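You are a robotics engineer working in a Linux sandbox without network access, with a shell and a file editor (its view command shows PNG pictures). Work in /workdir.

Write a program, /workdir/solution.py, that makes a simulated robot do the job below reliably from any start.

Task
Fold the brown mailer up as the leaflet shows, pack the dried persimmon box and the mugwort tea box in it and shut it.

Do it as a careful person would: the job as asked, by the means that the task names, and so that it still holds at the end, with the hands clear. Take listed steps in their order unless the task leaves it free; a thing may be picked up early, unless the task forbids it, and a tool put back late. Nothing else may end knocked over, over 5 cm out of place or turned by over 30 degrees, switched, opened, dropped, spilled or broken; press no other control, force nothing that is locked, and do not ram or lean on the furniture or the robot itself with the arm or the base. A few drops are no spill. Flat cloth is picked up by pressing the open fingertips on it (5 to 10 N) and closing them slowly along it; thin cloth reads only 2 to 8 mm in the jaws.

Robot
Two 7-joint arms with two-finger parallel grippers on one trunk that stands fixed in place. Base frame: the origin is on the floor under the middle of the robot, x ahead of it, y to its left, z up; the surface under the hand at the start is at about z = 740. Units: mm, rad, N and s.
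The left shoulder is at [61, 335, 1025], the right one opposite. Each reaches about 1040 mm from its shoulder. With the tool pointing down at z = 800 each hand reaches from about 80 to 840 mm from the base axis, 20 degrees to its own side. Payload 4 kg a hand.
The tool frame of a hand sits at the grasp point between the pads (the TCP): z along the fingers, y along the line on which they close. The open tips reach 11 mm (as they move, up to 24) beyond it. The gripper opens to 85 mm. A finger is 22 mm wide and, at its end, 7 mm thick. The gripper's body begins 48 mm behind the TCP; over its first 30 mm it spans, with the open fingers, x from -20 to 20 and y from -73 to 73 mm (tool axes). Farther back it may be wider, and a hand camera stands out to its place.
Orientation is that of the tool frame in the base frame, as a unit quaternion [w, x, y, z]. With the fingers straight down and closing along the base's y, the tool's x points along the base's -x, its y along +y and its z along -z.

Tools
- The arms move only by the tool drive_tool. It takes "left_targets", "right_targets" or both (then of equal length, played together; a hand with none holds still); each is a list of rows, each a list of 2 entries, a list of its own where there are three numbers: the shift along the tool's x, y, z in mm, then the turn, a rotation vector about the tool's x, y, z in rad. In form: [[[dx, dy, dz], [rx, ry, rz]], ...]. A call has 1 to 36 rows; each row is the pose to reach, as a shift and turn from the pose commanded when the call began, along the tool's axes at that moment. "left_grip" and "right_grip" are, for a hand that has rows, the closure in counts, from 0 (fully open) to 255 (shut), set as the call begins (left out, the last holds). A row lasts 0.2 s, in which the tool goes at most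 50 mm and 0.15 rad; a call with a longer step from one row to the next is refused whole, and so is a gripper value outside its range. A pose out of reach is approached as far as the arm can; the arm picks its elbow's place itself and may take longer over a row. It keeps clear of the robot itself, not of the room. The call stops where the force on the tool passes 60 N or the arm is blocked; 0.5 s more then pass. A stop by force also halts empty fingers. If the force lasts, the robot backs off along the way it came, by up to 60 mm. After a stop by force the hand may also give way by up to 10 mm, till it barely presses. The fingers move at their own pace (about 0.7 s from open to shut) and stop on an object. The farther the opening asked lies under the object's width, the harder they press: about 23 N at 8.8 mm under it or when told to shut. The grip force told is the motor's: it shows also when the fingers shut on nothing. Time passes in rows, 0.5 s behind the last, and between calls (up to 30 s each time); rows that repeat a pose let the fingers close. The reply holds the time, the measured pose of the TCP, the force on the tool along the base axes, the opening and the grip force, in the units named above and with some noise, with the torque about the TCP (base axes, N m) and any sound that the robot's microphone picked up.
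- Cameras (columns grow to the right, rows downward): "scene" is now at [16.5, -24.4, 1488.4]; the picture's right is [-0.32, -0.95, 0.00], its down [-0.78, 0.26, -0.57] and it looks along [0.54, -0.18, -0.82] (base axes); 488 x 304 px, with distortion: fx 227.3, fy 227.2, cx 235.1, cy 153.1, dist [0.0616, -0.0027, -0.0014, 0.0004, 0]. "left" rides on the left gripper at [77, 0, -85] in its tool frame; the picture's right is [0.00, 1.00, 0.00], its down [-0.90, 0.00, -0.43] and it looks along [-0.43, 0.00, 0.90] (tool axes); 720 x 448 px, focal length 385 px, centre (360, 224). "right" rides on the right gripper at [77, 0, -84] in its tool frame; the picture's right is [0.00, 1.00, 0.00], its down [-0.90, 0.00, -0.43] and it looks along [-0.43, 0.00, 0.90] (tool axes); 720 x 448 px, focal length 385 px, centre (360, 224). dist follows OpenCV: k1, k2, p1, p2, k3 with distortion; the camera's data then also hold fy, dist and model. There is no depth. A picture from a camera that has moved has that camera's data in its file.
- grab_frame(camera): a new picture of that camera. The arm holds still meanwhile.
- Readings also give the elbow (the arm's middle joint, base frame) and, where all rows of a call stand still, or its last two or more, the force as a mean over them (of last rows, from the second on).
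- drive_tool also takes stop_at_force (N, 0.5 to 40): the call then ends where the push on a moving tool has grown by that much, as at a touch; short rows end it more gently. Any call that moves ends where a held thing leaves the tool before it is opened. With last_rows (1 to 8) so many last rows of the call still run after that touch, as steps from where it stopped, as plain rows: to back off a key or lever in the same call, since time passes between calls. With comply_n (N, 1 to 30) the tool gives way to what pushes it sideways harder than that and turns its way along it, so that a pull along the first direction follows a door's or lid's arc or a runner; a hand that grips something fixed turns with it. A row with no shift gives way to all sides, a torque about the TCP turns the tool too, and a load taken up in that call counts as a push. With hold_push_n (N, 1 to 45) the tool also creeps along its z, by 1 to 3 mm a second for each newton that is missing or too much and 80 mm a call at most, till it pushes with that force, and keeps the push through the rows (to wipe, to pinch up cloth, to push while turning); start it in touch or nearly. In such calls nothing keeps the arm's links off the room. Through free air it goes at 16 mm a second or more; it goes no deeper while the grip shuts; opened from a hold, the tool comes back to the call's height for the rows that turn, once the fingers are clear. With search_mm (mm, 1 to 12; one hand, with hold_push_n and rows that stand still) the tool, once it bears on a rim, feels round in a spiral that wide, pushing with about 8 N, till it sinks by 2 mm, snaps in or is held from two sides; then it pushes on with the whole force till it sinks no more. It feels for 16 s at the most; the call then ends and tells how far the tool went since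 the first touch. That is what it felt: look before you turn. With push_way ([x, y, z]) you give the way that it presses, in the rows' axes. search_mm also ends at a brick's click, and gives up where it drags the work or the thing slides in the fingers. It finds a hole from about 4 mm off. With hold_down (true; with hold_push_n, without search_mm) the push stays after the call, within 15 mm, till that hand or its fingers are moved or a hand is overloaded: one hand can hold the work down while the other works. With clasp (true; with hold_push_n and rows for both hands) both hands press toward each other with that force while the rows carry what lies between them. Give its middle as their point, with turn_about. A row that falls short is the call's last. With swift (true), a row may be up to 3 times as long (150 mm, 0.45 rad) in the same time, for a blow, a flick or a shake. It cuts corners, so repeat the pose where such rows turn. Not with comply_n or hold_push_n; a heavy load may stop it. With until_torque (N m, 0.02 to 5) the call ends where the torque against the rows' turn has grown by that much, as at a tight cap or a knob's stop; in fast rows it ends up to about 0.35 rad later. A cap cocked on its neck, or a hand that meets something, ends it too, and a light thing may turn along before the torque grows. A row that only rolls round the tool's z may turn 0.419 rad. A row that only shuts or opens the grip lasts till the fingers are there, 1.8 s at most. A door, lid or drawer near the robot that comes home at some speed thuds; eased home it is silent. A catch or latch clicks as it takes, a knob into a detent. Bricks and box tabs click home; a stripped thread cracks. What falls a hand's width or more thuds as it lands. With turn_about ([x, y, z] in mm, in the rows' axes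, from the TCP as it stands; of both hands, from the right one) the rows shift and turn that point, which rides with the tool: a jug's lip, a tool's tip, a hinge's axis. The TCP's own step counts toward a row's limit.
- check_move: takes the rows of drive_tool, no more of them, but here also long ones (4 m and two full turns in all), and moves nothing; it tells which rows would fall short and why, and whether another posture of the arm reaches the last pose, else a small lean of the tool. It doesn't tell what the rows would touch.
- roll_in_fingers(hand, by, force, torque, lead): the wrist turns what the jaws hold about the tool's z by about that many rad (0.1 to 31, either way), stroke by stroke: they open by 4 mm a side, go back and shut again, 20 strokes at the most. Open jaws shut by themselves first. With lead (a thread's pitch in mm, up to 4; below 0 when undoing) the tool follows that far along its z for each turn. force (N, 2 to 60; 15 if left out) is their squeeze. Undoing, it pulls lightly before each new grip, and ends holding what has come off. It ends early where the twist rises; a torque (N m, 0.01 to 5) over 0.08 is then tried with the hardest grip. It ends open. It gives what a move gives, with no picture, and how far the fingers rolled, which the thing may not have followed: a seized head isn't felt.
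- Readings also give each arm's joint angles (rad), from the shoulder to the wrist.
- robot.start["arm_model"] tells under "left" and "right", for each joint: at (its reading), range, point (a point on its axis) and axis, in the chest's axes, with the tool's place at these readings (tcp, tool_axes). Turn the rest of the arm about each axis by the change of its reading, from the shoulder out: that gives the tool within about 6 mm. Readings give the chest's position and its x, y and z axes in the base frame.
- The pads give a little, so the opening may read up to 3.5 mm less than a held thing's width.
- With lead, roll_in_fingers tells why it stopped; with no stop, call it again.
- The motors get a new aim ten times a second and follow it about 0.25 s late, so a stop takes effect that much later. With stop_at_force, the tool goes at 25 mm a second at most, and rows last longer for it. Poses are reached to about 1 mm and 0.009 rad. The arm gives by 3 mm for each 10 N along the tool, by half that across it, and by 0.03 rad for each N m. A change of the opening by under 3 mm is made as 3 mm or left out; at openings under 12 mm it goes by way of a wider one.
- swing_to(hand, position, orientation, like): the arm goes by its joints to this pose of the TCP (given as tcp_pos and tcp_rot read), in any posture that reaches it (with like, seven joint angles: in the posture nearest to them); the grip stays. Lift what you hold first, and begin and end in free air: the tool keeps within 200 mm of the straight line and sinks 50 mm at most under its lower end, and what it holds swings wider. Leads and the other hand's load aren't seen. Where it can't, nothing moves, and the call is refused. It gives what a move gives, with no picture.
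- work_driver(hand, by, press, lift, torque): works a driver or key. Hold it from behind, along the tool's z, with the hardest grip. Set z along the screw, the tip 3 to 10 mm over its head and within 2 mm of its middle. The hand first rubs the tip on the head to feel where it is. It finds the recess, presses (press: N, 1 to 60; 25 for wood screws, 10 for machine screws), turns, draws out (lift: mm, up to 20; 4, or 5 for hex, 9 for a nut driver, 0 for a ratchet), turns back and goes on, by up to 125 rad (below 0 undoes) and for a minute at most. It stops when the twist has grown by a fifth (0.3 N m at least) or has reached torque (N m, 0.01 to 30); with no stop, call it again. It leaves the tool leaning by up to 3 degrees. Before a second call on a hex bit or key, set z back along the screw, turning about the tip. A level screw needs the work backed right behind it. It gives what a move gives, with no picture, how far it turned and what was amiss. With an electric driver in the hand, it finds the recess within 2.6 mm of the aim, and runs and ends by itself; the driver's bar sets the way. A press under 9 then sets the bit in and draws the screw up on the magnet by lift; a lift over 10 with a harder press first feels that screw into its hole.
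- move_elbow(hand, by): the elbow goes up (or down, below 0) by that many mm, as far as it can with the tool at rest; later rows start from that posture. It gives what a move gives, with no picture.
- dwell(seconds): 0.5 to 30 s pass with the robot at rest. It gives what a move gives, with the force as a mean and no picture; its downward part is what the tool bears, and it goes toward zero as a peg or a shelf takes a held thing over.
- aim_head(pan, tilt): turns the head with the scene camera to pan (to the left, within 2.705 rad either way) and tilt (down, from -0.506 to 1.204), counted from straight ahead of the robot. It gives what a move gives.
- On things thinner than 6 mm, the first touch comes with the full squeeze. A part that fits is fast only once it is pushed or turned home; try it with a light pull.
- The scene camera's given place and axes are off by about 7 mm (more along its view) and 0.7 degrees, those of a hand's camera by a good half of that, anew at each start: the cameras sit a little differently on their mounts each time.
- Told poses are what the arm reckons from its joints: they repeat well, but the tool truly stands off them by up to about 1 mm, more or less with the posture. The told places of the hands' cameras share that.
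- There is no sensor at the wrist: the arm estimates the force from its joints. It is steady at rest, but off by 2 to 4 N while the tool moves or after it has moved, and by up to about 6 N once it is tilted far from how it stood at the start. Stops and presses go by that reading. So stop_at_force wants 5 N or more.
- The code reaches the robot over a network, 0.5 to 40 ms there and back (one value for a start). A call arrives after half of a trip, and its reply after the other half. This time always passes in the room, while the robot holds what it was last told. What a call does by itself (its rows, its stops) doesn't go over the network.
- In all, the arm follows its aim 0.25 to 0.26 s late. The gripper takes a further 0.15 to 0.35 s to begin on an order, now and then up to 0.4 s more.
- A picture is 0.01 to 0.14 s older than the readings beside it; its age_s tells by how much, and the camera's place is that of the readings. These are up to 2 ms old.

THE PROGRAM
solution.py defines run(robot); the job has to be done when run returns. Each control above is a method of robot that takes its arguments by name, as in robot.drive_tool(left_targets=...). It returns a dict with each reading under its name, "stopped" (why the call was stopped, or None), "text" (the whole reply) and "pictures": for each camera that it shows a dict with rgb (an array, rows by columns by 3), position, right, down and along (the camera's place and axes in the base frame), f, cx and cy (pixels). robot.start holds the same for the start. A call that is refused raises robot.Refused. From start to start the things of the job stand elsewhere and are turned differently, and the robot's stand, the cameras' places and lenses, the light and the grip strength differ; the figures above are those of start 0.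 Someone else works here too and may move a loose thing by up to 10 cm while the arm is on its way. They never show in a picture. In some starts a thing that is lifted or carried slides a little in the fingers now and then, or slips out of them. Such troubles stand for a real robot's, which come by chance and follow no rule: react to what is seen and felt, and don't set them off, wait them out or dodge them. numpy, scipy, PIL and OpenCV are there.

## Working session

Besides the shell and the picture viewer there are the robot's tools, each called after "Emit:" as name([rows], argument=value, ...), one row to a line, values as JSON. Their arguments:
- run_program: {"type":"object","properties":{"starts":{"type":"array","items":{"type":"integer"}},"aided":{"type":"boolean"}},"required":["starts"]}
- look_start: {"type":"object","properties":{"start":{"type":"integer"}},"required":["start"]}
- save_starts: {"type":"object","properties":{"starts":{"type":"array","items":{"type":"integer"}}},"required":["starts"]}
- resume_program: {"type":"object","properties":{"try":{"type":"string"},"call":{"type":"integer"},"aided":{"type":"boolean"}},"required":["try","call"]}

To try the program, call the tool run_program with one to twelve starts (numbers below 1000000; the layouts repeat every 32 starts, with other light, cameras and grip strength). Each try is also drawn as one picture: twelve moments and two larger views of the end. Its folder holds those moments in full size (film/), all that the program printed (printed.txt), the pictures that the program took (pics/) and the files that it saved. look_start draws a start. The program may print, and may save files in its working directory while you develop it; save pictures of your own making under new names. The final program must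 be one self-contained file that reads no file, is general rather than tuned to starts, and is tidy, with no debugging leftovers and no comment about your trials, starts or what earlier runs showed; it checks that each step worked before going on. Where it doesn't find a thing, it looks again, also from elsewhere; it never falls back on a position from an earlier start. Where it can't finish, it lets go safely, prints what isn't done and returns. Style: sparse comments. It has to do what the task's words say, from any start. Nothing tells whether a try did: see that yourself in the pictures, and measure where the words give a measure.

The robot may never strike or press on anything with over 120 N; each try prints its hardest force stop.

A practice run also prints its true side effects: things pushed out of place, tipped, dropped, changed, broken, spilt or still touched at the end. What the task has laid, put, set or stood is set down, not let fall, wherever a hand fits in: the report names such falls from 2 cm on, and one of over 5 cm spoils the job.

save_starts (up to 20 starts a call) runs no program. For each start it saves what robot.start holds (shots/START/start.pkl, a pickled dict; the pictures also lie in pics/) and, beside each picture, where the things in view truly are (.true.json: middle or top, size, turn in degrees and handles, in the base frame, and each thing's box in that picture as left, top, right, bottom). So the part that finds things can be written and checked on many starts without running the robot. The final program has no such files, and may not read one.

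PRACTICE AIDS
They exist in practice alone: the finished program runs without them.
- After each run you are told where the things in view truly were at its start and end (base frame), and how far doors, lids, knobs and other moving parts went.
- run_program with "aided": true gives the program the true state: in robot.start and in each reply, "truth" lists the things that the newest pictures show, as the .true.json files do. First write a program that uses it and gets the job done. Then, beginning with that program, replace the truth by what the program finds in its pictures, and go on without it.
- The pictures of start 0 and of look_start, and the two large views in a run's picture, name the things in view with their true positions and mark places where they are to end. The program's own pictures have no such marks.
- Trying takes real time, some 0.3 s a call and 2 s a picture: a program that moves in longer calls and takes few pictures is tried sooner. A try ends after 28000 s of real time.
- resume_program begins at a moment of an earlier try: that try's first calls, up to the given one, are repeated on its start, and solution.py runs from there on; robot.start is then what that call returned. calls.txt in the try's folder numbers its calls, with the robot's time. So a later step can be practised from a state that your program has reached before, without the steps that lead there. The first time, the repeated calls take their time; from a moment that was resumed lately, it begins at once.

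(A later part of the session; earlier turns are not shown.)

Emit:
run_program(starts=[200,201,202,203,204,205,206,207,208,209,210,211], aided=false)

```text
start 200: the program ran to its end; ended at 796 s after 325 calls; force stops 0; side effects: none; picture: runs/069_start200/film.png
truly, at the start (base frame, mm): brown mailer middle [622.0, -70.0, 741.0], turned -85.0 degrees; dried persimmon box middle [680.0, 295.0, 750.0], turned -90.0 degrees; brown mailer inside top [626.0, -69.0, 743.0], turned -85.0 degrees; mugwort tea box middle [680.0, -375.0, 749.0], turned -90.0 degrees; brown mailer left inner wall middle [605.0, 129.0, 741.0], turned to 0.0 degrees (shut 90.0, open 0.0); brown mailer left wall top middle [608.0, 95.0, 741.0], turned to 0.0 degrees (shut 90.0, open 0.0); brown mailer left front ear middle [523.0, 43.0, 741.0], turned to -0.0 degrees (shut 90.0, open 0.0); brown mailer left outer wall middle [611.0, 60.0, 741.0], turned to -0.0 degrees (shut 90.0, open 0.0); brown mailer right front ear middle [543.0, -198.0, 741.0], turned to -0.0 degrees (shut 90.0, open 0.0); brown mailer left back ear middle [700.0, 59.0, 741.0], turned to 0.0 degrees (shut 90.0, open 0.0); brown mailer right wall top middle [636.0, -234.0, 741.0], turned to 0.0 degrees (shut 90.0, open 0.0); brown mailer right inner wall middle [639.0, -268.0, 741.0], turned to 0.0 degrees (shut 90.0, open 0.0); brown mailer right outer wall middle [633.0, -199.0, 741.0], turned to -0.0 degrees (shut 90.0, open 0.0); brown mailer front wall middle [532.0, -77.0, 741.0], turned to 0.0 degrees (shut 90.0, open 0.0); brown mailer right back ear middle [721.0, -183.0, 741.0], turned to 0.0 degrees (shut 90.0, open 0.0); brown mailer left lid wing middle [792.0, 56.0,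 741.0], turned to 0.0 degrees (shut 90.0, open 0.0)
truly, at the end (base frame, mm): brown mailer left wall top middle [514.0, 83.0, 804.0], turned to 91.1 degrees (shut 90.0, open 0.0); brown mailer right wall top middle [528.0, -107.0, 804.0], turned to 90.5 degrees (shut 90.0, open 0.0); brown mailer left outer wall middle [514.0, 86.0, 773.0], turned to 89.6 degrees (shut 90.0, open 0.0); brown mailer left lid wing middle [515.0, 73.0, 780.0], turned to 95.0 degrees (shut 90.0, open 0.0); brown mailer right outer wall middle [529.0, -110.0, 773.0], turned to 89.6 degrees (shut 90.0, open 0.0); brown mailer right lid wing middle [528.0, -97.0, 780.0], turned to 94.4 degrees (shut 90.0, open 0.0); brown mailer left inner wall middle [514.0, 79.0, 773.0], turned to 88.3 degrees (shut 90.0, open 0.0); brown mailer right inner wall middle [528.0, -103.0, 773.0], turned to 88.8 degrees (shut 90.0, open 0.0); brown mailer lid middle [522.0, -12.0, 804.0], turned to 90.0 degrees (shut 90.0, open 0.0); brown mailer tuck flap middle [465.0, -16.0, 775.0], turned to 89.7 degrees (shut 90.0, open 0.0); brown mailer front wall middle [462.0, -16.0, 773.0], turned to 89.4 degrees (shut 90.0, open 0.0); brown mailer back wall middle [579.0, -7.0, 773.0], turned to 90.8 degrees (shut 90.0, open 0.0)
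truly, parts that move: brown mailer left inner wall turns from 90 (shut) to 0 (open) degrees: 0 at the start, 0 to 108.9 on the way, 88.3 at the end; brown mailer left wall top turns from 90 (shut) to 0 (open) degrees: 0 at the start, -0.1 to 98.4 on the way, 91.1 at the end; brown mailer left front ear turns from 90 (shut) to 0 (open) degrees: -0 at the start, -0 to 150.1 on the way, 89.5 at the end; brown mailer left outer wall turns from 90 (shut) to 0 (open) degrees: -0 at the start, -0.1 to 90.4 on the way, 89.6 at the end; brown mailer right front ear turns from 90 (shut) to 0 (open) degrees: -0 at the start, -0 to 155.9 on the way, 89.5 at the end; brown mailer left back ear turns from 90 (shut) to 0 (open) degrees: 0 at the start, -1.2 to 159.6 on the way, 89.5 at the end; brown mailer right wall top turns from 90 (shut) to 0 (open) degrees: 0 at the start, -0.1 to 98.9 on the way, 90.5 at the end; brown mailer right inner wall turns from 90 (shut) to 0 (open) degrees: 0 at the start, 0 to 107.9 on the way, 88.8 at the end
The mailer is folded up, packed and shut.

start 201: the program ran to its end; ended at 785 s after 322 calls; force stops 0; side effects: none; picture: runs/069_start201/film.png
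truly, at the start (base frame, mm): brown mailer middle [579.0, -48.0, 741.0], turned -100.0 degrees; dried persimmon box middle [648.0, 324.0, 750.0], turned -92.0 degrees; brown mailer inside top [582.0, -48.0, 743.0], turned -100.0 degrees; mugwort tea box middle [680.0, -375.0, 749.0], turned -90.0 degrees; brown mailer left front ear middle [512.0, 87.0, 741.0], turned to -0.0 degrees (shut 90.0, open 0.0); brown mailer left wall top middle [607.0, 115.0, 741.0], turned to 0.0 degrees (shut 90.0, open 0.0); brown mailer left inner wall middle [613.0, 148.0, 741.0], turned to 0.0 degrees (shut 90.0, open 0.0); brown mailer left outer wall middle [601.0, 80.0, 741.0], turned to -0.0 degrees (shut 90.0, open 0.0); brown mailer front wall middle [490.0, -32.0, 741.0], turned to 0.0 degrees (shut 90.0, open 0.0); brown mailer left back ear middle [687.0, 56.0, 741.0], turned to 0.0 degrees (shut 90.0, open 0.0); brown mailer back wall middle [668.0, -63.0, 741.0], turned to -0.0 degrees (shut 90.0, open 0.0); brown mailer left lid wing middle [775.0, 30.0, 741.0], turned to 0.0 degrees (shut 90.0, open 0.0); brown mailer right front ear middle [470.0, -151.0, 741.0], turned to -0.0 degrees (shut 90.0, open 0.0); brown mailer right outer wall middle [556.0, -176.0, 741.0], turned to -0.0 degrees (shut 90.0, open 0.0); brown mailer lid middle [755.0, -79.0, 741.0], turned to -0.0 degrees (shut 90.0, open 0.0); brown mailer right back ear middle [645.0, -183.0, 741.0], turned to 0.0 degrees (shut 90.0, open 0.0)
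truly, at the end (base frame, mm): brown mailer left wall top middle [521.0, 93.0, 804.0], turned to 91.2 degrees (shut 90.0, open 0.0); brown mailer right wall top middle [527.0, -97.0, 804.0], turned to 90.8 degrees (shut 90.0, open 0.0); brown mailer left outer wall middle [521.0, 96.0, 773.0], turned to 89.6 degrees (shut 90.0, open 0.0); brown mailer right outer wall middle [527.0, -101.0, 773.0], turned to 89.6 degrees (shut 90.0, open 0.0); brown mailer left lid wing middle [521.0, 83.0, 781.0], turned to 94.4 degrees (shut 90.0, open 0.0); brown mailer right lid wing middle [527.0, -87.0, 781.0], turned to 94.3 degrees (shut 90.0, open 0.0); brown mailer left inner wall middle [521.0, 89.0, 773.0], turned to 88.1 degrees (shut 90.0, open 0.0); brown mailer right inner wall middle [527.0, -94.0, 773.0], turned to 88.6 degrees (shut 90.0, open 0.0); brown mailer lid middle [525.0, -2.0, 804.0], turned to 89.3 degrees (shut 90.0, open 0.0); brown mailer tuck flap middle [468.0, -4.0, 776.0], turned to 90.3 degrees (shut 90.0, open 0.0); brown mailer front wall middle [465.0, -4.0, 773.0], turned to 89.4 degrees (shut 90.0, open 0.0); brown mailer back wall middle [582.0, 0.0, 773.0], turned to 90.8 degrees (shut 90.0, open 0.0)
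truly, parts that move: brown mailer left front ear turns from 90 (shut) to 0 (open) degrees: -0 at the start, -0 to 154.3 on the way, 89.5 at the end; brown mailer left wall top turns from 90 (shut) to 0 (open) degrees: 0 at the start, 0 to 99 on the way, 91.2 at the end; brown mailer left inner wall turns from 90 (shut) to 0 (open) degrees: 0 at the start, -0.1 to 113.7 on the way, 88.1 at the end; brown mailer left outer wall turns from 90 (shut) to 0 (open) degrees: -0 at the start, -0.1 to 90.4 on the way, 89.6 at the end; brown mailer front wall turns from 90 (shut) to 0 (open) degrees: 0 at the start, 0 to 132.2 on the way, 89.4 at the end; brown mailer left back ear turns from 90 (shut) to 0 (open) degrees: 0 at the start, -1.2 to 152.5 on the way, 89.5 at the end; brown mailer back wall turns from 90 (shut) to 0 (open) degrees: -0 at the start, -0 to 136.3 on the way, 90.8 at the end; brown mailer left lid wing turns from 90 (shut) to 0 (open) degrees: 0 at the start, -1.6 to 165 on the way, 94.4 at the end
The mailer is folded up, packed and shut.

start 202: the program ran to its end; ended at 786 s after 317 calls; force stops 0; side effects: none; picture: runs/069_start202/film.png
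truly, at the start (base frame, mm): brown mailer middle [559.0, -22.0, 741.0], turned -74.0 degrees; dried persimmon box middle [647.0, 331.0, 750.0], turned -82.0 degrees; brown mailer inside top [563.0, -20.0, 743.0], turned -74.0 degrees; mugwort tea box middle [676.0, -372.0, 749.0], turned -86.0 degrees; brown mailer left wall top middle [515.0, 137.0, 741.0], turned to 0.0 degrees (shut 90.0, open 0.0); brown mailer left inner wall middle [505.0, 170.0, 741.0], turned to 0.0 degrees (shut 90.0, open 0.0); brown mailer left outer wall middle [524.0, 104.0, 741.0], turned to -0.0 degrees (shut 90.0, open 0.0); brown mailer left back ear middle [612.0, 119.0, 741.0], turned to 0.0 degrees (shut 90.0, open 0.0); brown mailer left front ear middle [441.0, 71.0, 741.0], turned to -0.0 degrees (shut 90.0, open 0.0); brown mailer left lid wing middle [703.0, 133.0, 741.0], turned to 0.0 degrees (shut 90.0, open 0.0); brown mailer back wall middle [646.0, 3.0, 741.0], turned to -0.0 degrees (shut 90.0, open 0.0); brown mailer right front ear middle [506.0, -162.0, 741.0], turned to -0.0 degrees (shut 90.0, open 0.0); brown mailer front wall middle [472.0, -46.0, 741.0], turned to 0.0 degrees (shut 90.0, open 0.0); brown mailer right wall top middle [604.0, -180.0, 741.0], turned to 0.0 degrees (shut 90.0, open 0.0); brown mailer right inner wall middle [613.0, -213.0, 741.0], turned to 0.0 degrees (shut 90.0, open 0.0); brown mailer right outer wall middle [594.0, -147.0, 741.0], turned to -0.0 degrees (shut 90.0, open 0.0)
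truly, at the end (base frame, mm): brown mailer right wall top middle [529.0, -96.0, 804.0], turned to 90.8 degrees (shut 90.0, open 0.0); brown mailer left wall top middle [516.0, 94.0, 804.0], turned to 91.1 degrees (shut 90.0, open 0.0); brown mailer right outer wall middle [529.0, -100.0, 773.0], turned to 89.6 degrees (shut 90.0, open 0.0); brown mailer left outer wall middle [516.0, 97.0, 773.0], turned to 89.6 degrees (shut 90.0, open 0.0); brown mailer right lid wing middle [528.0, -86.0, 781.0], turned to 94.9 degrees (shut 90.0, open 0.0); brown mailer left lid wing middle [517.0, 84.0, 781.0], turned to 94.7 degrees (shut 90.0, open 0.0); brown mailer left inner wall middle [516.0, 90.0, 773.0], turned to 88.2 degrees (shut 90.0, open 0.0); brown mailer lid middle [523.0, -1.0, 804.0], turned to 89.5 degrees (shut 90.0, open 0.0); brown mailer tuck flap middle [466.0, -5.0, 776.0], turned to 90.1 degrees (shut 90.0, open 0.0); brown mailer front wall middle [463.0, -5.0, 773.0], turned to 89.4 degrees (shut 90.0, open 0.0); brown mailer back wall middle [581.0, 3.0, 773.0], turned to 90.8 degrees (shut 90.0, open 0.0)
truly, parts that move: brown mailer left wall top turns from 90 (shut) to 0 (open) degrees: 0 at the start, 0 to 98.5 on the way, 91.1 at the end; brown mailer left inner wall turns from 90 (shut) to 0 (open) degrees: 0 at the start, 0 to 108.8 on the way, 88.2 at the end; brown mailer left outer wall turns from 90 (shut) to 0 (open) degrees: -0 at the start, -0.1 to 90.4 on the way, 89.6 at the end; brown mailer left back ear turns from 90 (shut) to 0 (open) degrees: 0 at the start, -2.3 to 149.1 on the way, 89.5 at the end; brown mailer left front ear turns from 90 (shut) to 0 (open) degrees: -0 at the start, -0 to 156.3 on the way, 89.5 at the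 end; brown mailer left lid wing turns from 90 (shut) to 0 (open) degrees: 0 at the start, 0 to 165.6 on the way, 94.7 at the end; brown mailer back wall turns from 90 (shut) to 0 (open) degrees: -0 at the start, -0 to 135.1 on the way, 90.8 at the end; brown mailer right front ear turns from 90 (shut) to 0 (open) degrees: -0 at the start, -0 to 155.1 on the way, 89.5 at the end
The mailer is folded up, packed and shut.

start 203: the program ran to its end; ended at 790 s after 321 calls; force stops 0; side effects: none; picture: runs/069_start203/film.png
truly, at the start (base frame, mm): brown mailer middle [606.0, -101.0, 741.0], turned -72.0 degrees; dried persimmon box middle [730.0, 245.0, 750.0], turned -90.0 degrees; brown mailer inside top [610.0, -100.0, 743.0], turned -72.0 degrees; mugwort tea box middle [730.0, -425.0, 749.0], turned -90.0 degrees; brown mailer left inner wall middle [546.0, 89.0, 741.0], turned to 0.0 degrees (shut 90.0, open 0.0); brown mailer left wall top middle [557.0, 56.0, 741.0], turned to 0.0 degrees (shut 90.0, open 0.0); brown mailer left front ear middle [485.0, -13.0, 741.0], turned to -0.0 degrees (shut 90.0, open 0.0); brown mailer left outer wall middle [567.0, 23.0, 741.0], turned to -0.0 degrees (shut 90.0, open 0.0); brown mailer left back ear middle [655.0, 41.0, 741.0], turned to 0.0 degrees (shut 90.0, open 0.0); brown mailer front wall middle [520.0, -128.0, 741.0], turned to 0.0 degrees (shut 90.0, open 0.0)
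truly, at the end (base frame, mm): brown mailer right wall top middle [577.0, -98.0, 804.0], turned to 90.9 degrees (shut 90.0, open 0.0); brown mailer left wall top middle [568.0, 92.0, 804.0], turned to 91.2 degrees (shut 90.0, open 0.0); brown mailer right outer wall middle [577.0, -102.0, 773.0], turned to 89.6 degrees (shut 90.0, open 0.0); brown mailer left outer wall middle [568.0, 95.0, 773.0], turned to 89.6 degrees (shut 90.0, open 0.0); brown mailer right lid wing middle [577.0, -88.0, 779.0], turned to 94.6 degrees (shut 90.0, open 0.0); brown mailer left lid wing middle [569.0, 82.0, 779.0], turned to 94.3 degrees (shut 90.0, open 0.0); brown mailer right inner wall middle [577.0, -95.0, 773.0], turned to 88.5 degrees (shut 90.0, open 0.0); brown mailer left inner wall middle [568.0, 88.0, 773.0], turned to 88.1 degrees (shut 90.0, open 0.0); brown mailer lid middle [573.0, -3.0, 803.0], turned to 90.9 degrees (shut 90.0, open 0.0); brown mailer tuck flap middle [517.0, -6.0, 773.0], turned to 88.7 degrees (shut 90.0, open 0.0); brown mailer front wall middle [514.0, -6.0, 773.0], turned to 89.4 degrees (shut 90.0, open 0.0); brown mailer back wall middle [631.0, -1.0, 773.0], turned to 90.9 degrees (shut 90.0, open 0.0)
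truly, parts that move: brown mailer left inner wall turns from 90 (shut) to 0 (open) degrees: 0 at the start, 0 to 109.3 on the way, 88.1 at the end; brown mailer left wall top turns from 90 (shut) to 0 (open) degrees: 0 at the start, -0.3 to 98.8 on the way, 91.2 at the end; brown mailer left front ear turns from 90 (shut) to 0 (open) degrees: -0 at the start, -0 to 157.5 on the way, 89.5 at the end; brown mailer left outer wall turns from 90 (shut) to 0 (open) degrees: -0 at the start, -0.1 to 90.4 on the way, 89.6 at the end; brown mailer left back ear turns from 90 (shut) to 0 (open) degrees: 0 at the start, -2.6 to 151.5 on the way, 89.5 at the end; brown mailer front wall turns from 90 (shut) to 0 (open) degrees: 0 at the start, 0 to 132.8 on the way, 89.4 at the end; brown mailer right inner wall turns from 90 (shut) to 0 (open) degrees: 0 at the start, 0 to 109.3 on the way, 88.5 at the end; brown mailer right wall top turns from 90 (shut) to 0 (open) degrees: 0 at the start, 0 to 98.9 on the way, 90.9 at the end
The mailer is folded up, packed and shut.

start 204: the program ran to its end; ended at 809 s after 329 calls; force stops 0; side effects: none; picture: runs/069_start204/film.png
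truly, at the start (base frame, mm): brown mailer middle [559.0, -45.0, 741.0], turned -124.0 degrees; dried persimmon box middle [678.0, 280.0, 750.0], turned -89.0 degrees; brown mailer inside top [563.0, -47.0, 743.0], turned -124.0 degrees; mugwort tea box middle [679.0, -375.0, 749.0], turned -91.0 degrees; brown mailer left front ear middle [552.0, 105.0, 741.0], turned to -0.0 degrees (shut 90.0, open 0.0); brown mailer left wall top middle [651.0, 92.0, 741.0], turned to 0.0 degrees (shut 90.0, open 0.0); brown mailer left inner wall middle [670.0, 121.0, 741.0], turned to 0.0 degrees (shut 90.0, open 0.0); brown mailer left outer wall middle [631.0, 63.0, 741.0], turned to -0.0 degrees (shut 90.0, open 0.0); brown mailer front wall middle [484.0, 5.0, 741.0], turned to 0.0 degrees (shut 90.0, open 0.0); brown mailer right inner wall middle [449.0, -211.0, 741.0], turned to 0.0 degrees (shut 90.0, open 0.0); brown mailer right wall top middle [468.0, -182.0, 741.0], turned to -0.0 degrees (shut 90.0, open 0.0); brown mailer right outer wall middle [487.0, -153.0, 741.0], turned to -0.0 degrees (shut 90.0, open 0.0); brown mailer right back ear middle [567.0, -195.0, 741.0], turned to 0.0 degrees (shut 90.0, open 0.0); brown mailer right lid wing middle [648.0, -237.0, 741.0], turned to 0.0 degrees (shut 90.0, open 0.0); brown mailer left back ear middle [701.0, 6.0, 741.0], turned to 0.0 degrees (shut 90.0, open 0.0); brown mailer right front ear middle [418.0, -97.0, 741.0], turned to -0.0 degrees (shut 90.0, open 0.0)
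truly, at the end (base frame, mm): brown mailer middle [521.0, 2.0, 741.0], turned -88.0 degrees; brown mailer left wall top middle [518.0, 97.0, 804.0], turned to 90.9 degrees (shut 90.0, open 0.0); brown mailer right wall top middle [524.0, -93.0, 804.0], turned to 91.0 degrees (shut 90.0, open 0.0); brown mailer left outer wall middle [518.0, 101.0, 773.0], turned to 89.6 degrees (shut 90.0, open 0.0); brown mailer right outer wall middle [524.0, -96.0, 773.0], turned to 89.6 degrees (shut 90.0, open 0.0); brown mailer left lid wing middle [519.0, 88.0, 780.0], turned to 94.0 degrees (shut 90.0, open 0.0); brown mailer right lid wing middle [524.0, -83.0, 780.0], turned to 95.3 degrees (shut 90.0, open 0.0); brown mailer left inner wall middle [518.0, 94.0, 773.0], turned to 88.5 degrees (shut 90.0, open 0.0); brown mailer right inner wall middle [524.0, -89.0, 773.0], turned to 88.3 degrees (shut 90.0, open 0.0); brown mailer lid middle [522.0, 2.0, 804.0], turned to 90.1 degrees (shut 90.0, open 0.0); brown mailer tuck flap middle [465.0, 1.0, 775.0], turned to 89.5 degrees (shut 90.0, open 0.0); brown mailer front wall middle [462.0, 0.0, 773.0], turned to 89.4 degrees (shut 90.0, open 0.0); brown mailer back wall middle [580.0, 4.0, 773.0], turned to 90.8 degrees (shut 90.0, open 0.0)
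truly, parts that move: brown mailer left front ear turns from 90 (shut) to 0 (open) degrees: -0 at the start, -0 to 155.9 on the way, 89.5 at the end; brown mailer left wall top turns from 90 (shut) to 0 (open) degrees: 0 at the start, 0 to 98.4 on the way, 90.9 at the end; brown mailer left inner wall turns from 90 (shut) to 0 (open) degrees: 0 at the start, 0 to 109.8 on the way, 88.5 at the end; brown mailer left outer wall turns from 90 (shut) to 0 (open) degrees: -0 at the start, -0.1 to 90.4 on the way, 89.6 at the end; brown mailer front wall turns from 90 (shut) to 0 (open) degrees: 0 at the start, 0 to 129.5 on the way, 89.4 at the end; brown mailer right inner wall turns from 90 (shut) to 0 (open) degrees: 0 at the start, 0 to 107.9 on the way, 88.3 at the end; brown mailer right wall top turns from 90 (shut) to 0 (open) degrees: -0 at the start, -0.6 to 99.3 on the way, 91 at the end; brown mailer right outer wall turns from 90 (shut) to 0 (open) degrees: -0 at the start, -0.1 to 90.4 on the way, 89.6 at the end
The mailer is folded up, packed and shut.

start 205: the program ran to its end; ended at 838 s after 341 calls; force stops 0; side effects: none; picture: runs/069_start205/film.png
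truly, at the start (base frame, mm): brown mailer middle [582.0, -52.0, 741.0], turned -91.0 degrees; dried persimmon box middle [680.0, 295.0, 750.0], turned -90.0 degrees; brown mailer inside top [586.0, -52.0, 743.0], turned -91.0 degrees; mugwort tea box middle [677.0, -338.0, 749.0], turned -88.0 degrees; brown mailer right inner wall middle [578.0, -252.0, 741.0], turned to 0.0 degrees (shut 90.0, open 0.0); brown mailer right wall top middle [579.0, -217.0, 741.0], turned to 0.0 degrees (shut 90.0, open 0.0); brown mailer right outer wall middle [579.0, -182.0, 741.0], turned to -0.0 degrees (shut 90.0, open 0.0); brown mailer right front ear middle [490.0, -172.0, 741.0], turned to -0.0 degrees (shut 90.0, open 0.0); brown mailer right back ear middle [669.0, -175.0, 741.0], turned to 0.0 degrees (shut 90.0, open 0.0); brown mailer right lid wing middle [760.0, -166.0, 741.0], turned to 0.0 degrees (shut 90.0, open 0.0); brown mailer front wall middle [491.0, -51.0, 741.0], turned to 0.0 degrees (shut 90.0, open 0.0); brown mailer left front ear middle [495.0, 70.0, 741.0], turned to -0.0 degrees (shut 90.0, open 0.0); brown mailer back wall middle [672.0, -54.0, 741.0], turned to -0.0 degrees (shut 90.0, open 0.0); brown mailer left wall top middle [585.0, 112.0, 741.0], turned to 0.0 degrees (shut 90.0, open 0.0); brown mailer left outer wall middle [584.0, 78.0, 741.0], turned to -0.0 degrees (shut 90.0, open 0.0); brown mailer left inner wall middle [585.0, 147.0, 741.0], turned to 0.0 degrees (shut 90.0, open 0.0)
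truly, at the end (base frame, mm): brown mailer right wall top middle [529.0, -88.0, 805.0], turned to 90.1 degrees (shut 90.0, open 0.0); brown mailer left wall top middle [523.0, 103.0, 804.0], turned to 91.3 degrees (shut 90.0, open 0.0); brown mailer right outer wall middle [529.0, -91.0, 773.0], turned to 89.6 degrees (shut 90.0, open 0.0); brown mailer right lid wing middle [529.0, -78.0, 780.0], turned to 94.3 degrees (shut 90.0, open 0.0); brown mailer left outer wall middle [522.0, 106.0, 773.0], turned to 89.6 degrees (shut 90.0, open 0.0); brown mailer left lid wing middle [523.0, 93.0, 780.0], turned to 93.5 degrees (shut 90.0, open 0.0); brown mailer right inner wall middle [529.0, -84.0, 774.0], turned to 89.3 degrees (shut 90.0, open 0.0); brown mailer left inner wall middle [523.0, 99.0, 773.0], turned to 88.0 degrees (shut 90.0, open 0.0); brown mailer lid middle [526.0, 8.0, 804.0], turned to 89.9 degrees (shut 90.0, open 0.0); brown mailer tuck flap middle [469.0, 6.0, 775.0], turned to 89.7 degrees (shut 90.0, open 0.0); brown mailer front wall middle [466.0, 6.0, 773.0], turned to 89.4 degrees (shut 90.0, open 0.0); brown mailer back wall middle [584.0, 9.0, 773.0], turned to 90.8 degrees (shut 90.0, open 0.0)
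truly, parts that move: brown mailer right inner wall turns from 90 (shut) to 0 (open) degrees: 0 at the start, 0 to 109.6 on the way, 89.3 at the end; brown mailer right wall top turns from 90 (shut) to 0 (open) degrees: 0 at the start, 0 to 99.3 on the way, 90.1 at the end; brown mailer right outer wall turns from 90 (shut) to 0 (open) degrees: -0 at the start, -0.1 to 90.4 on the way, 89.6 at the end; brown mailer right front ear turns from 90 (shut) to 0 (open) degrees: -0 at the start, -0 to 159.1 on the way, 89.5 at the end; brown mailer right back ear turns from 90 (shut) to 0 (open) degrees: 0 at the start, -4.8 to 156.8 on the way, 89.5 at the end; brown mailer right lid wing turns from 90 (shut) to 0 (open) degrees: 0 at the start, -29.6 to 165.5 on the way, 94.3 at the end; brown mailer front wall turns from 90 (shut) to 0 (open) degrees: 0 at the start, 0 to 133 on the way, 89.4 at the end; brown mailer left front ear turns from 90 (shut) to 0 (open) degrees: -0 at the start, -0 to 156.1 on the way, 89.5 at the end
The mailer is folded up, packed and shut.

start 206: the program ran to its end; ended at 794 s after 321 calls; force stops 0; side effects: none; picture: runs/069_start206/film.png
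truly, at the start (base frame, mm): brown mailer middle [610.0, -60.0, 741.0], turned -93.0 degrees; dried persimmon box middle [730.0, 345.0, 750.0], turned -90.0 degrees; brown mailer inside top [614.0, -60.0, 743.0], turned -93.0 degrees; mugwort tea box middle [730.0, -325.0, 749.0], turned -90.0 degrees; brown mailer right inner wall middle [599.0, -259.0, 741.0], turned to 0.0 degrees (shut 90.0, open 0.0); brown mailer right wall top middle [601.0, -225.0, 741.0], turned to 0.0 degrees (shut 90.0, open 0.0); brown mailer right outer wall middle [603.0, -190.0, 741.0], turned to -0.0 degrees (shut 90.0, open 0.0); brown mailer right front ear middle [514.0, -176.0, 741.0], turned to -0.0 degrees (shut 90.0, open 0.0); brown mailer right back ear middle [692.0, -186.0, 741.0], turned to 0.0 degrees (shut 90.0, open 0.0); brown mailer right lid wing middle [784.0, -181.0, 741.0], turned to 0.0 degrees (shut 90.0, open 0.0); brown mailer front wall middle [520.0, -55.0, 741.0], turned to 0.0 degrees (shut 90.0, open 0.0); brown mailer back wall middle [701.0, -65.0, 741.0], turned to -0.0 degrees (shut 90.0, open 0.0); brown mailer lid middle [789.0, -71.0, 741.0], turned to -0.0 degrees (shut 90.0, open 0.0)
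truly, at the end (base frame, mm): brown mailer left wall top middle [572.0, 90.0, 804.0], turned to 91.2 degrees (shut 90.0, open 0.0); brown mailer right wall top middle [581.0, -100.0, 805.0], turned to 90.3 degrees (shut 90.0, open 0.0); brown mailer left outer wall middle [572.0, 93.0, 773.0], turned to 89.6 degrees (shut 90.0, open 0.0); brown mailer right outer wall middle [581.0, -103.0, 773.0], turned to 89.6 degrees (shut 90.0, open 0.0); brown mailer left lid wing middle [572.0, 80.0, 782.0], turned to 94.2 degrees (shut 90.0, open 0.0); brown mailer right lid wing middle [580.0, -90.0, 782.0], turned to 94.8 degrees (shut 90.0, open 0.0); brown mailer left inner wall middle [572.0, 86.0, 773.0], turned to 88.1 degrees (shut 90.0, open 0.0); brown mailer lid middle [577.0, -5.0, 805.0], turned to 88.7 degrees (shut 90.0, open 0.0); brown mailer tuck flap middle [520.0, -7.0, 777.0], turned to 90.9 degrees (shut 90.0, open 0.0); brown mailer front wall middle [517.0, -8.0, 773.0], turned to 89.4 degrees (shut 90.0, open 0.0); brown mailer back wall middle [635.0, -2.0, 773.0], turned to 90.8 degrees (shut 90.0, open 0.0)
truly, parts that move: brown mailer right inner wall turns from 90 (shut) to 0 (open) degrees: 0 at the start, 0 to 110.1 on the way, 89 at the end; brown mailer right wall top turns from 90 (shut) to 0 (open) degrees: 0 at the start, -0.1 to 98.9 on the way, 90.3 at the end; brown mailer right outer wall turns from 90 (shut) to 0 (open) degrees: -0 at the start, -0.1 to 90.4 on the way, 89.6 at the end; brown mailer right front ear turns from 90 (shut) to 0 (open) degrees: -0 at the start, -0 to 154.1 on the way, 89.5 at the end; brown mailer right back ear turns from 90 (shut) to 0 (open) degrees: 0 at the start, -4.3 to 157.1 on the way, 89.5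 at the end; brown mailer right lid wing turns from 90 (shut) to 0 (open) degrees: 0 at the start, -28.5 to 166 on the way, 94.8 at the end; brown mailer front wall turns from 90 (shut) to 0 (open) degrees: 0 at the start, 0 to 131.3 on the way, 89.4 at the end; brown mailer back wall turns from 90 (shut) to 0 (open) degrees: -0 at the start, -0 to 136.8 on the way, 90.8 at the end
The mailer is folded up, packed and shut.

start 207: the program ran to its end; ended at 793 s after 322 calls; force stops 0; side effects: none; picture: runs/069_start207/film.png
truly, at the start (base frame, mm): brown mailer middle [574.0, -31.0, 742.0], turned -96.0 degrees; dried persimmon box middle [680.0, 245.0, 750.0], turned -90.0 degrees; brown mailer inside top [578.0, -31.0, 743.0], turned -96.0 degrees; mugwort tea box middle [680.0, -425.0, 749.0], turned -90.0 degrees; brown mailer right inner wall middle [551.0, -229.0, 742.0], turned to 0.0 degrees (shut 90.0, open 0.0); brown mailer right wall top middle [555.0, -195.0, 742.0], turned to 0.0 degrees (shut 90.0, open 0.0); brown mailer right outer wall middle [559.0, -160.0, 742.0], turned to -0.0 degrees (shut 90.0, open 0.0); brown mailer right front ear middle [471.0, -141.0, 742.0], turned to -0.0 degrees (shut 90.0, open 0.0); brown mailer right back ear middle [649.0, -161.0, 742.0], turned to -0.0 degrees (shut 90.0, open 0.0); brown mailer left inner wall middle [596.0, 167.0, 742.0], turned to 0.0 degrees (shut 90.0, open 0.0); brown mailer left front ear middle [499.0, 100.0, 742.0], turned to -0.0 degrees (shut 90.0, open 0.0); brown mailer left wall top middle [592.0, 133.0, 742.0], turned to 0.0 degrees (shut 90.0, open 0.0); brown mailer left outer wall middle [588.0, 98.0, 742.0], turned to -0.0 degrees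 (shut 90.0, open 0.0); brown mailer right lid wing middle [740.0, -161.0, 742.0], turned to -0.0 degrees (shut 90.0, open 0.0); brown mailer left back ear middle [676.0, 79.0, 742.0], turned to -0.0 degrees (shut 90.0, open 0.0); brown mailer front wall middle [484.0, -21.0, 742.0], turned to 0.0 degrees (shut 90.0, open 0.0)
truly, at the end (base frame, mm): brown mailer middle [522.0, -2.0, 741.0], turned -87.0 degrees; brown mailer left wall top middle [517.0, 93.0, 804.0], turned to 90.8 degrees (shut 90.0, open 0.0); brown mailer right wall top middle [526.0, -97.0, 804.0], turned to 90.6 degrees (shut 90.0, open 0.0); brown mailer left outer wall middle [517.0, 97.0, 773.0], turned to 89.6 degrees (shut 90.0, open 0.0); brown mailer right outer wall middle [527.0, -100.0, 773.0], turned to 89.6 degrees (shut 90.0, open 0.0); brown mailer left lid wing middle [518.0, 84.0, 780.0], turned to 94.1 degrees (shut 90.0, open 0.0); brown mailer right lid wing middle [526.0, -86.0, 781.0], turned to 95.4 degrees (shut 90.0, open 0.0); brown mailer left inner wall middle [517.0, 90.0, 773.0], turned to 88.5 degrees (shut 90.0, open 0.0); brown mailer right inner wall middle [526.0, -93.0, 773.0], turned to 88.8 degrees (shut 90.0, open 0.0); brown mailer lid middle [522.0, -2.0, 804.0], turned to 89.9 degrees (shut 90.0, open 0.0); brown mailer tuck flap middle [465.0, -4.0, 775.0], turned to 89.7 degrees (shut 90.0, open 0.0); brown mailer front wall middle [462.0, -5.0, 773.0], turned to 89.4 degrees (shut 90.0, open 0.0); brown mailer back wall middle [580.0, 1.0, 773.0], turned to 90.8 degrees (shut 90.0, open 0.0)
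truly, parts that move: brown mailer right inner wall turns from 90 (shut) to 0 (open) degrees: 0 at the start, 0 to 109.3 on the way, 88.8 at the end; brown mailer right wall top turns from 90 (shut) to 0 (open) degrees: 0 at the start, -0.1 to 99 on the way, 90.6 at the end; brown mailer right outer wall turns from 90 (shut) to 0 (open) degrees: -0 at the start, -0.1 to 90.4 on the way, 89.6 at the end; brown mailer right front ear turns from 90 (shut) to 0 (open) degrees: -0 at the start, -0 to 157.3 on the way, 89.5 at the end; brown mailer right back ear turns from 90 (shut) to 0 (open) degrees: -0 at the start, -1.5 to 155.5 on the way, 89.5 at the end; brown mailer left inner wall turns from 90 (shut) to 0 (open) degrees: 0 at the start, -0.1 to 109.6 on the way, 88.5 at the end; brown mailer left front ear turns from 90 (shut) to 0 (open) degrees: -0 at the start, -0 to 153.6 on the way, 89.5 at the end; brown mailer left wall top turns from 90 (shut) to 0 (open) degrees: 0 at the start, -0.1 to 98.8 on the way, 90.8 at the end
The mailer is folded up, packed and shut.

start 208: the program ran to its end; ended at 777 s after 318 calls; force stops 0; side effects: none; picture: runs/069_start208/film.png
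truly, at the start (base frame, mm): brown mailer middle [595.0, -4.0, 741.0], turned -111.0 degrees; dried persimmon box middle [725.0, 271.0, 750.0], turned -90.0 degrees; brown mailer inside top [599.0, -5.0, 743.0], turned -111.0 degrees; mugwort tea box middle [730.0, -375.0, 749.0], turned -90.0 degrees; brown mailer right inner wall middle [524.0, -190.0, 741.0], turned to 0.0 degrees (shut 90.0, open 0.0); brown mailer right wall top middle [536.0, -158.0, 741.0], turned to 0.0 degrees (shut 90.0, open 0.0); brown mailer right outer wall middle [549.0, -125.0, 741.0], turned to -0.0 degrees (shut 90.0, open 0.0); brown mailer right front ear middle [468.0, -85.0, 741.0], turned to -0.0 degrees (shut 90.0, open 0.0); brown mailer right back ear middle [635.0, -149.0, 741.0], turned to 0.0 degrees (shut 90.0, open 0.0); brown mailer right lid wing middle [724.0, -171.0, 741.0], turned to 0.0 degrees (shut 90.0, open 0.0); brown mailer front wall middle [511.0, 29.0, 741.0], turned to 0.0 degrees (shut 90.0, open 0.0); brown mailer back wall middle [680.0, -36.0, 741.0], turned to -0.0 degrees (shut 90.0, open 0.0)
truly, at the end (base frame, mm): brown mailer left wall top middle [573.0, 91.0, 804.0], turned to 91.5 degrees (shut 90.0, open 0.0); brown mailer right wall top middle [578.0, -99.0, 804.0], turned to 90.5 degrees (shut 90.0, open 0.0); brown mailer left outer wall middle [573.0, 94.0, 773.0], turned to 89.6 degrees (shut 90.0, open 0.0); brown mailer left lid wing middle [574.0, 81.0, 780.0], turned to 94.1 degrees (shut 90.0, open 0.0); brown mailer right outer wall middle [578.0, -103.0, 773.0], turned to 89.6 degrees (shut 90.0, open 0.0); brown mailer left inner wall middle [573.0, 87.0, 773.0], turned to 87.9 degrees (shut 90.0, open 0.0); brown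 mailer right lid wing middle [578.0, -89.0, 780.0], turned to 94.0 degrees (shut 90.0, open 0.0); brown mailer right inner wall middle [578.0, -95.0, 773.0], turned to 88.9 degrees (shut 90.0, open 0.0); brown mailer lid middle [576.0, -4.0, 803.0], turned to 90.2 degrees (shut 90.0, open 0.0); brown mailer tuck flap middle [519.0, -6.0, 774.0], turned to 89.4 degrees (shut 90.0, open 0.0); brown mailer front wall middle [516.0, -6.0, 773.0], turned to 89.4 degrees (shut 90.0, open 0.0); brown mailer back wall middle [634.0, -3.0, 773.0], turned to 90.8 degrees (shut 90.0, open 0.0)
truly, parts that move: brown mailer right inner wall turns from 90 (shut) to 0 (open) degrees: 0 at the start, 0 to 107.5 on the way, 88.9 at the end; brown mailer right wall top turns from 90 (shut) to 0 (open) degrees: 0 at the start, -0.1 to 98.9 on the way, 90.5 at the end; brown mailer right outer wall turns from 90 (shut) to 0 (open) degrees: -0 at the start, -0 to 90.4 on the way, 89.6 at the end; brown mailer right front ear turns from 90 (shut) to 0 (open) degrees: -0 at the start, -0 to 155.4 on the way, 89.5 at the end; brown mailer right back ear turns from 90 (shut) to 0 (open) degrees: 0 at the start, -0.1 to 154 on the way, 89.5 at the end; brown mailer right lid wing turns from 90 (shut) to 0 (open) degrees: 0 at the start, -25.6 to 164.8 on the way, 94 at the end; brown mailer front wall turns from 90 (shut) to 0 (open) degrees: 0 at the start, 0 to 130.2 on the way, 89.4 at the end; brown mailer back wall turns from 90 (shut) to 0 (open) degrees: -0 at the start, -0 to 134.1 on the way, 90.8 at the end
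The mailer is folded up, packed and shut.

start 209: the program ran to its end; ended at 776 s after 319 calls; force stops 0; side effects: none; picture: runs/069_start209/film.png
truly, at the start (base frame, mm): brown mailer middle [544.0, -140.0, 741.0], turned -115.0 degrees; dried persimmon box middle [680.0, 195.0, 750.0], turned -90.0 degrees; brown mailer inside top [548.0, -141.0, 743.0], turned -115.0 degrees; mugwort tea box middle [680.0, -475.0, 749.0], turned -90.0 degrees; brown mailer right back ear middle [574.0, -287.0, 741.0], turned to 0.0 degrees (shut 90.0, open 0.0); brown mailer right wall top middle [475.0, -289.0, 741.0], turned to 0.0 degrees (shut 90.0, open 0.0); brown mailer right outer wall middle [489.0, -258.0, 741.0], turned to -0.0 degrees (shut 90.0, open 0.0); brown mailer right inner wall middle [460.0, -321.0, 741.0], turned to 0.0 degrees (shut 90.0, open 0.0); brown mailer right lid wing middle [661.0, -316.0, 741.0], turned to 0.0 degrees (shut 90.0, open 0.0); brown mailer back wall middle [626.0, -178.0, 741.0], turned to -0.0 degrees (shut 90.0, open 0.0); brown mailer right front ear middle [412.0, -212.0, 741.0], turned to -0.0 degrees (shut 90.0, open 0.0); brown mailer lid middle [707.0, -215.0, 741.0], turned to -0.0 degrees (shut 90.0, open 0.0); brown mailer front wall middle [462.0, -102.0, 741.0], turned to 0.0 degrees (shut 90.0, open 0.0); brown mailer tuck flap middle [784.0, -251.0, 741.0], turned to -0.0 degrees (shut 90.0, open 0.0); brown mailer left back ear middle [676.0, -67.0, 741.0], turned to 0.0 degrees (shut 90.0, open 0.0); brown mailer left lid wing middle [754.0, -115.0, 741.0], turned to 0.0 degrees (shut 90.0, open 0.0)
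truly, at the end (base frame, mm): brown mailer middle [523.0, -54.0, 741.0], turned -86.0 degrees; brown mailer left wall top middle [516.0, 41.0, 804.0], turned to 90.8 degrees (shut 90.0, open 0.0); brown mailer right wall top middle [529.0, -149.0, 804.0], turned to 90.6 degrees (shut 90.0, open 0.0); brown mailer left outer wall middle [516.0, 44.0, 773.0], turned to 89.6 degrees (shut 90.0, open 0.0); brown mailer right outer wall middle [529.0, -153.0, 773.0], turned to 89.6 degrees (shut 90.0, open 0.0); brown mailer left lid wing middle [517.0, 31.0, 781.0], turned to 94.4 degrees (shut 90.0, open 0.0); brown mailer right lid wing middle [529.0, -140.0, 781.0], turned to 94.0 degrees (shut 90.0, open 0.0); brown mailer left inner wall middle [517.0, 37.0, 773.0], turned to 88.5 degrees (shut 90.0, open 0.0); brown mailer right inner wall middle [529.0, -146.0, 773.0], turned to 88.7 degrees (shut 90.0, open 0.0); brown mailer lid middle [523.0, -54.0, 804.0], turned to 89.7 degrees (shut 90.0, open 0.0); brown mailer tuck flap middle [467.0, -58.0, 775.0], turned to 90.0 degrees (shut 90.0, open 0.0); brown mailer front wall middle [464.0, -58.0, 773.0], turned to 89.4 degrees (shut 90.0, open 0.0); brown mailer back wall middle [581.0, -50.0, 773.0], turned to 90.8 degrees (shut 90.0, open 0.0)
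truly, parts that move: brown mailer right back ear turns from 90 (shut) to 0 (open) degrees: 0 at the start, -1.6 to 154.6 on the way, 89.5 at the end; brown mailer right wall top turns from 90 (shut) to 0 (open) degrees: 0 at the start, -0.1 to 99.1 on the way, 90.6 at the end; brown mailer right outer wall turns from 90 (shut) to 0 (open) degrees: -0 at the start, -0.1 to 90.4 on the way, 89.6 at the end; brown mailer right inner wall turns from 90 (shut) to 0 (open) degrees: 0 at the start, 0 to 110.4 on the way, 88.7 at the end; brown mailer right lid wing turns from 90 (shut) to 0 (open) degrees: 0 at the start, -27.1 to 164.7 on the way, 94 at the end; brown mailer back wall turns from 90 (shut) to 0 (open) degrees: -0 at the start, -0 to 135.1 on the way, 90.8 at the end; brown mailer right front ear turns from 90 (shut) to 0 (open) degrees: -0 at the start, -0 to 154.1 on the way, 89.5 at the end; brown mailer lid turns from 90 (shut) to 0 (open) degrees: -0 at the start, -17.6 to 91.5 on the way, 89.7 at the end
The mailer is folded up, packed and shut.

start 210: the program ran to its end; ended at 795 s after 325 calls; force stops 0; side effects: none; picture: runs/069_start210/film.png
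truly, at the start (base frame, mm): brown mailer middle [564.0, -23.0, 741.0], turned -121.0 degrees; dried persimmon box middle [645.0, 326.0, 750.0], turned -95.0 degrees; brown mailer inside top [568.0, -25.0, 743.0], turned -121.0 degrees; mugwort tea box middle [678.0, -372.0, 749.0], turned -88.0 degrees; brown mailer left front ear middle [550.0, 127.0, 741.0], turned to -0.0 degrees (shut 90.0, open 0.0); brown mailer left wall top middle [649.0, 119.0, 741.0], turned to 0.0 degrees (shut 90.0, open 0.0); brown mailer left outer wall middle [631.0, 89.0, 741.0], turned to -0.0 degrees (shut 90.0, open 0.0); brown mailer left inner wall middle [666.0, 148.0, 741.0], turned to 0.0 degrees (shut 90.0, open 0.0); brown mailer front wall middle [487.0, 24.0, 741.0], turned to 0.0 degrees (shut 90.0, open 0.0); brown mailer right inner wall middle [462.0, -194.0, 741.0], turned to 0.0 degrees (shut 90.0, open 0.0); brown mailer right wall top middle [480.0, -164.0, 741.0], turned to 0.0 degrees (shut 90.0, open 0.0); brown mailer right outer wall middle [497.0, -134.0, 741.0], turned to -0.0 degrees (shut 90.0, open 0.0); brown mailer left back ear middle [703.0, 36.0, 741.0], turned to 0.0 degrees (shut 90.0, open 0.0); brown mailer right back ear middle [579.0, -172.0, 741.0], turned to 0.0 degrees (shut 90.0, open 0.0); brown mailer right front ear middle [425.0, -81.0, 741.0], turned to -0.0 degrees (shut 90.0, open 0.0); brown mailer right lid wing middle [662.0, -210.0, 741.0], turned to 0.0 degrees (shut 90.0, open 0.0)
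truly, at the end (base frame, mm): brown mailer left wall top middle [512.0, 92.0, 804.0], turned to 90.9 degrees (shut 90.0, open 0.0); brown mailer right wall top middle [525.0, -98.0, 804.0], turned to 90.9 degrees (shut 90.0, open 0.0); brown mailer left outer wall middle [512.0, 95.0, 773.0], turned to 89.6 degrees (shut 90.0, open 0.0); brown mailer left lid wing middle [514.0, 82.0, 780.0], turned to 94.1 degrees (shut 90.0, open 0.0); brown mailer right outer wall middle [525.0, -102.0, 773.0], turned to 89.6 degrees (shut 90.0, open 0.0); brown mailer left inner wall middle [513.0, 88.0, 773.0], turned to 88.4 degrees (shut 90.0, open 0.0); brown mailer right lid wing middle [525.0, -89.0, 780.0], turned to 93.9 degrees (shut 90.0, open 0.0); brown mailer right inner wall middle [525.0, -95.0, 773.0], turned to 88.5 degrees (shut 90.0, open 0.0); brown mailer lid middle [519.0, -3.0, 803.0], turned to 90.5 degrees (shut 90.0, open 0.0); brown mailer tuck flap middle [463.0, -7.0, 774.0], turned to 89.1 degrees (shut 90.0, open 0.0); brown mailer front wall middle [460.0, -7.0, 773.0], turned to 89.4 degrees (shut 90.0, open 0.0); brown mailer back wall middle [577.0, 1.0, 773.0], turned to 90.9 degrees (shut 90.0, open 0.0)
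truly, parts that move: brown mailer left front ear turns from 90 (shut) to 0 (open) degrees: -0 at the start, -0 to 151.6 on the way, 89.5 at the end; brown mailer left wall top turns from 90 (shut) to 0 (open) degrees: 0 at the start, -0.2 to 97.8 on the way, 90.9 at the end; brown mailer left outer wall turns from 90 (shut) to 0 (open) degrees: -0 at the start, -0.1 to 90.4 on the way, 89.6 at the end; brown mailer left inner wall turns from 90 (shut) to 0 (open) degrees: 0 at the start, 0 to 110.1 on the way, 88.4 at the end; brown mailer front wall turns from 90 (shut) to 0 (open) degrees: 0 at the start, 0 to 131.2 on the way, 89.4 at the end; brown mailer right inner wall turns from 90 (shut) to 0 (open) degrees: 0 at the start, 0 to 109.3 on the way, 88.5 at the end; brown mailer right wall top turns from 90 (shut) to 0 (open) degrees: 0 at the start, -0.1 to 98.9 on the way, 90.9 at the end; brown mailer right outer wall turns from 90 (shut) to 0 (open) degrees: -0 at the start, -0.1 to 90.4 on the way, 89.6 at the end
The mailer is folded up, packed and shut.

start 211: the program ran to its end; ended at 277 s after 113 calls; force stops 0; side effects: none; picture: runs/069_start211/film.png
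truly, at the start (base frame, mm): brown mailer middle [540.0, -86.0, 741.0], turned -61.0 degrees; dried persimmon box middle [680.0, 295.0, 750.0], turned -90.0 degrees; brown mailer inside top [544.0, -84.0, 743.0], turned -61.0 degrees; mugwort tea box middle [677.0, -364.0, 749.0], turned -92.0 degrees; brown mailer left back ear middle [558.0, 63.0, 741.0], turned to 0.0 degrees (shut 90.0, open 0.0); brown mailer left wall top middle [459.0, 57.0, 741.0], turned to 0.0 degrees (shut 90.0, open 0.0); brown mailer left inner wall middle [443.0, 87.0, 741.0], turned to 0.0 degrees (shut 90.0, open 0.0); brown mailer left outer wall middle [476.0, 27.0, 741.0], turned to -0.0 degrees (shut 90.0, open 0.0); brown mailer left lid wing middle [643.0, 98.0, 741.0], turned to 0.0 degrees (shut 90.0, open 0.0); brown mailer back wall middle [619.0, -42.0, 741.0], turned to -0.0 degrees (shut 90.0, open 0.0); brown mailer left front ear middle [403.0, -24.0, 741.0], turned to -0.0 degrees (shut 90.0, open 0.0); brown mailer lid middle [697.0, 2.0, 741.0], turned to -0.0 degrees (shut 90.0, open 0.0); brown mailer right front ear middle [522.0, -236.0, 741.0], turned to -0.0 degrees (shut 90.0, open 0.0); brown mailer front wall middle [462.0, -131.0, 741.0], turned to 0.0 degrees (shut 90.0, open 0.0); brown mailer tuck flap middle [771.0, 44.0, 741.0], turned to -0.0 degrees (shut 90.0, open 0.0); brown mailer right outer wall middle [604.0, -199.0, 741.0], turned to -0.0 degrees (shut 90.0, open 0.0)
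truly, at the end (base frame, mm): brown mailer middle [503.0, -4.0, 742.0], turned -90.0 degrees; dried persimmon box middle [680.0, 295.0, 750.0], turned -90.0 degrees; brown mailer inside top [507.0, -4.0, 743.0], turned -90.0 degrees; mugwort tea box middle [677.0, -364.0, 749.0], turned -92.0 degrees; brown mailer right inner wall middle [502.0, -203.0, 742.0], turned to 0.0 degrees (shut 90.0, open 0.0); brown mailer left inner wall middle [504.0, 195.0, 742.0], turned to 0.1 degrees (shut 90.0, open 0.0); brown mailer right wall top middle [502.0, -169.0, 742.0], turned to 0.3 degrees (shut 90.0, open 0.0); brown mailer left wall top middle [504.0, 161.0, 742.0], turned to -0.1 degrees (shut 90.0, open 0.0); brown mailer right back ear middle [592.0, -125.0, 742.0], turned to 0.1 degrees (shut 90.0, open 0.0); brown mailer left back ear middle [593.0, 117.0, 742.0], turned to 0.1 degrees (shut 90.0, open 0.0); brown mailer right outer wall middle [502.0, -134.0, 742.0], turned to 0.1 degrees (shut 90.0, open 0.0); brown mailer left outer wall middle [504.0, 126.0, 742.0], turned to 0.0 degrees (shut 90.0, open 0.0); brown mailer right lid wing middle [683.0, -115.0, 742.0], turned to 0.1 degrees (shut 90.0, open 0.0); brown mailer left lid wing middle [684.0, 106.0, 742.0], turned to 0.1 degrees (shut 90.0, open 0.0); brown mailer right front ear middle [413.0, -124.0, 742.0], turned to 0.2 degrees (shut 90.0, open 0.0); brown mailer left front ear middle [415.0, 118.0, 742.0], turned to 0.1 degrees (shut 90.0, open 0.0)
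truly, parts that move: brown mailer left back ear turns from 90 (shut) to 0 (open) degrees: 0 at the start, 0 to 0.1 on the way, 0.1 at the end; brown mailer left wall top turns from 90 (shut) to 0 (open) degrees: 0 at the start, -0.2 to 0.1 on the way, -0.1 at the end; brown mailer left inner wall turns from 90 (shut) to 0 (open) degrees: 0 at the start, 0 to 0.3 on the way, 0.1 at the end; brown mailer left outer wall turns from 90 (shut) to 0 (open) degrees: -0 at the start, -0 to 0.1 on the way, 0 at the end; brown mailer left lid wing turns from 90 (shut) to 0 (open) degrees: 0 at the start, 0 to 0.1 on the way, 0.1 at the end; brown mailer back wall turns from 90 (shut) to 0 (open) degrees: -0 at the start, -0 to -0 on the way, -0 at the end; brown mailer left front ear turns from 90 (shut) to 0 (open) degrees: -0 at the start, -0 to 0.1 on the way, 0.1 at the end; brown mailer lid turns from 90 (shut) to 0 (open) degrees: -0 at the start, -0 to -0 on the way, -0 at the end
Gave up, since the fingers missed the card. Not done: raise the back wall; raise the front wall; fold the right ears in; fold the left ears in; raise the left wall; crease the left wall; lock the left wall; raise the right wall; crease the right wall; lock the right wall; pack the dried persimmon box; pack the mugwort tea box; fold the tuck flap; fold the right wing; fold the left wing; shut the lid; press the lid home
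```

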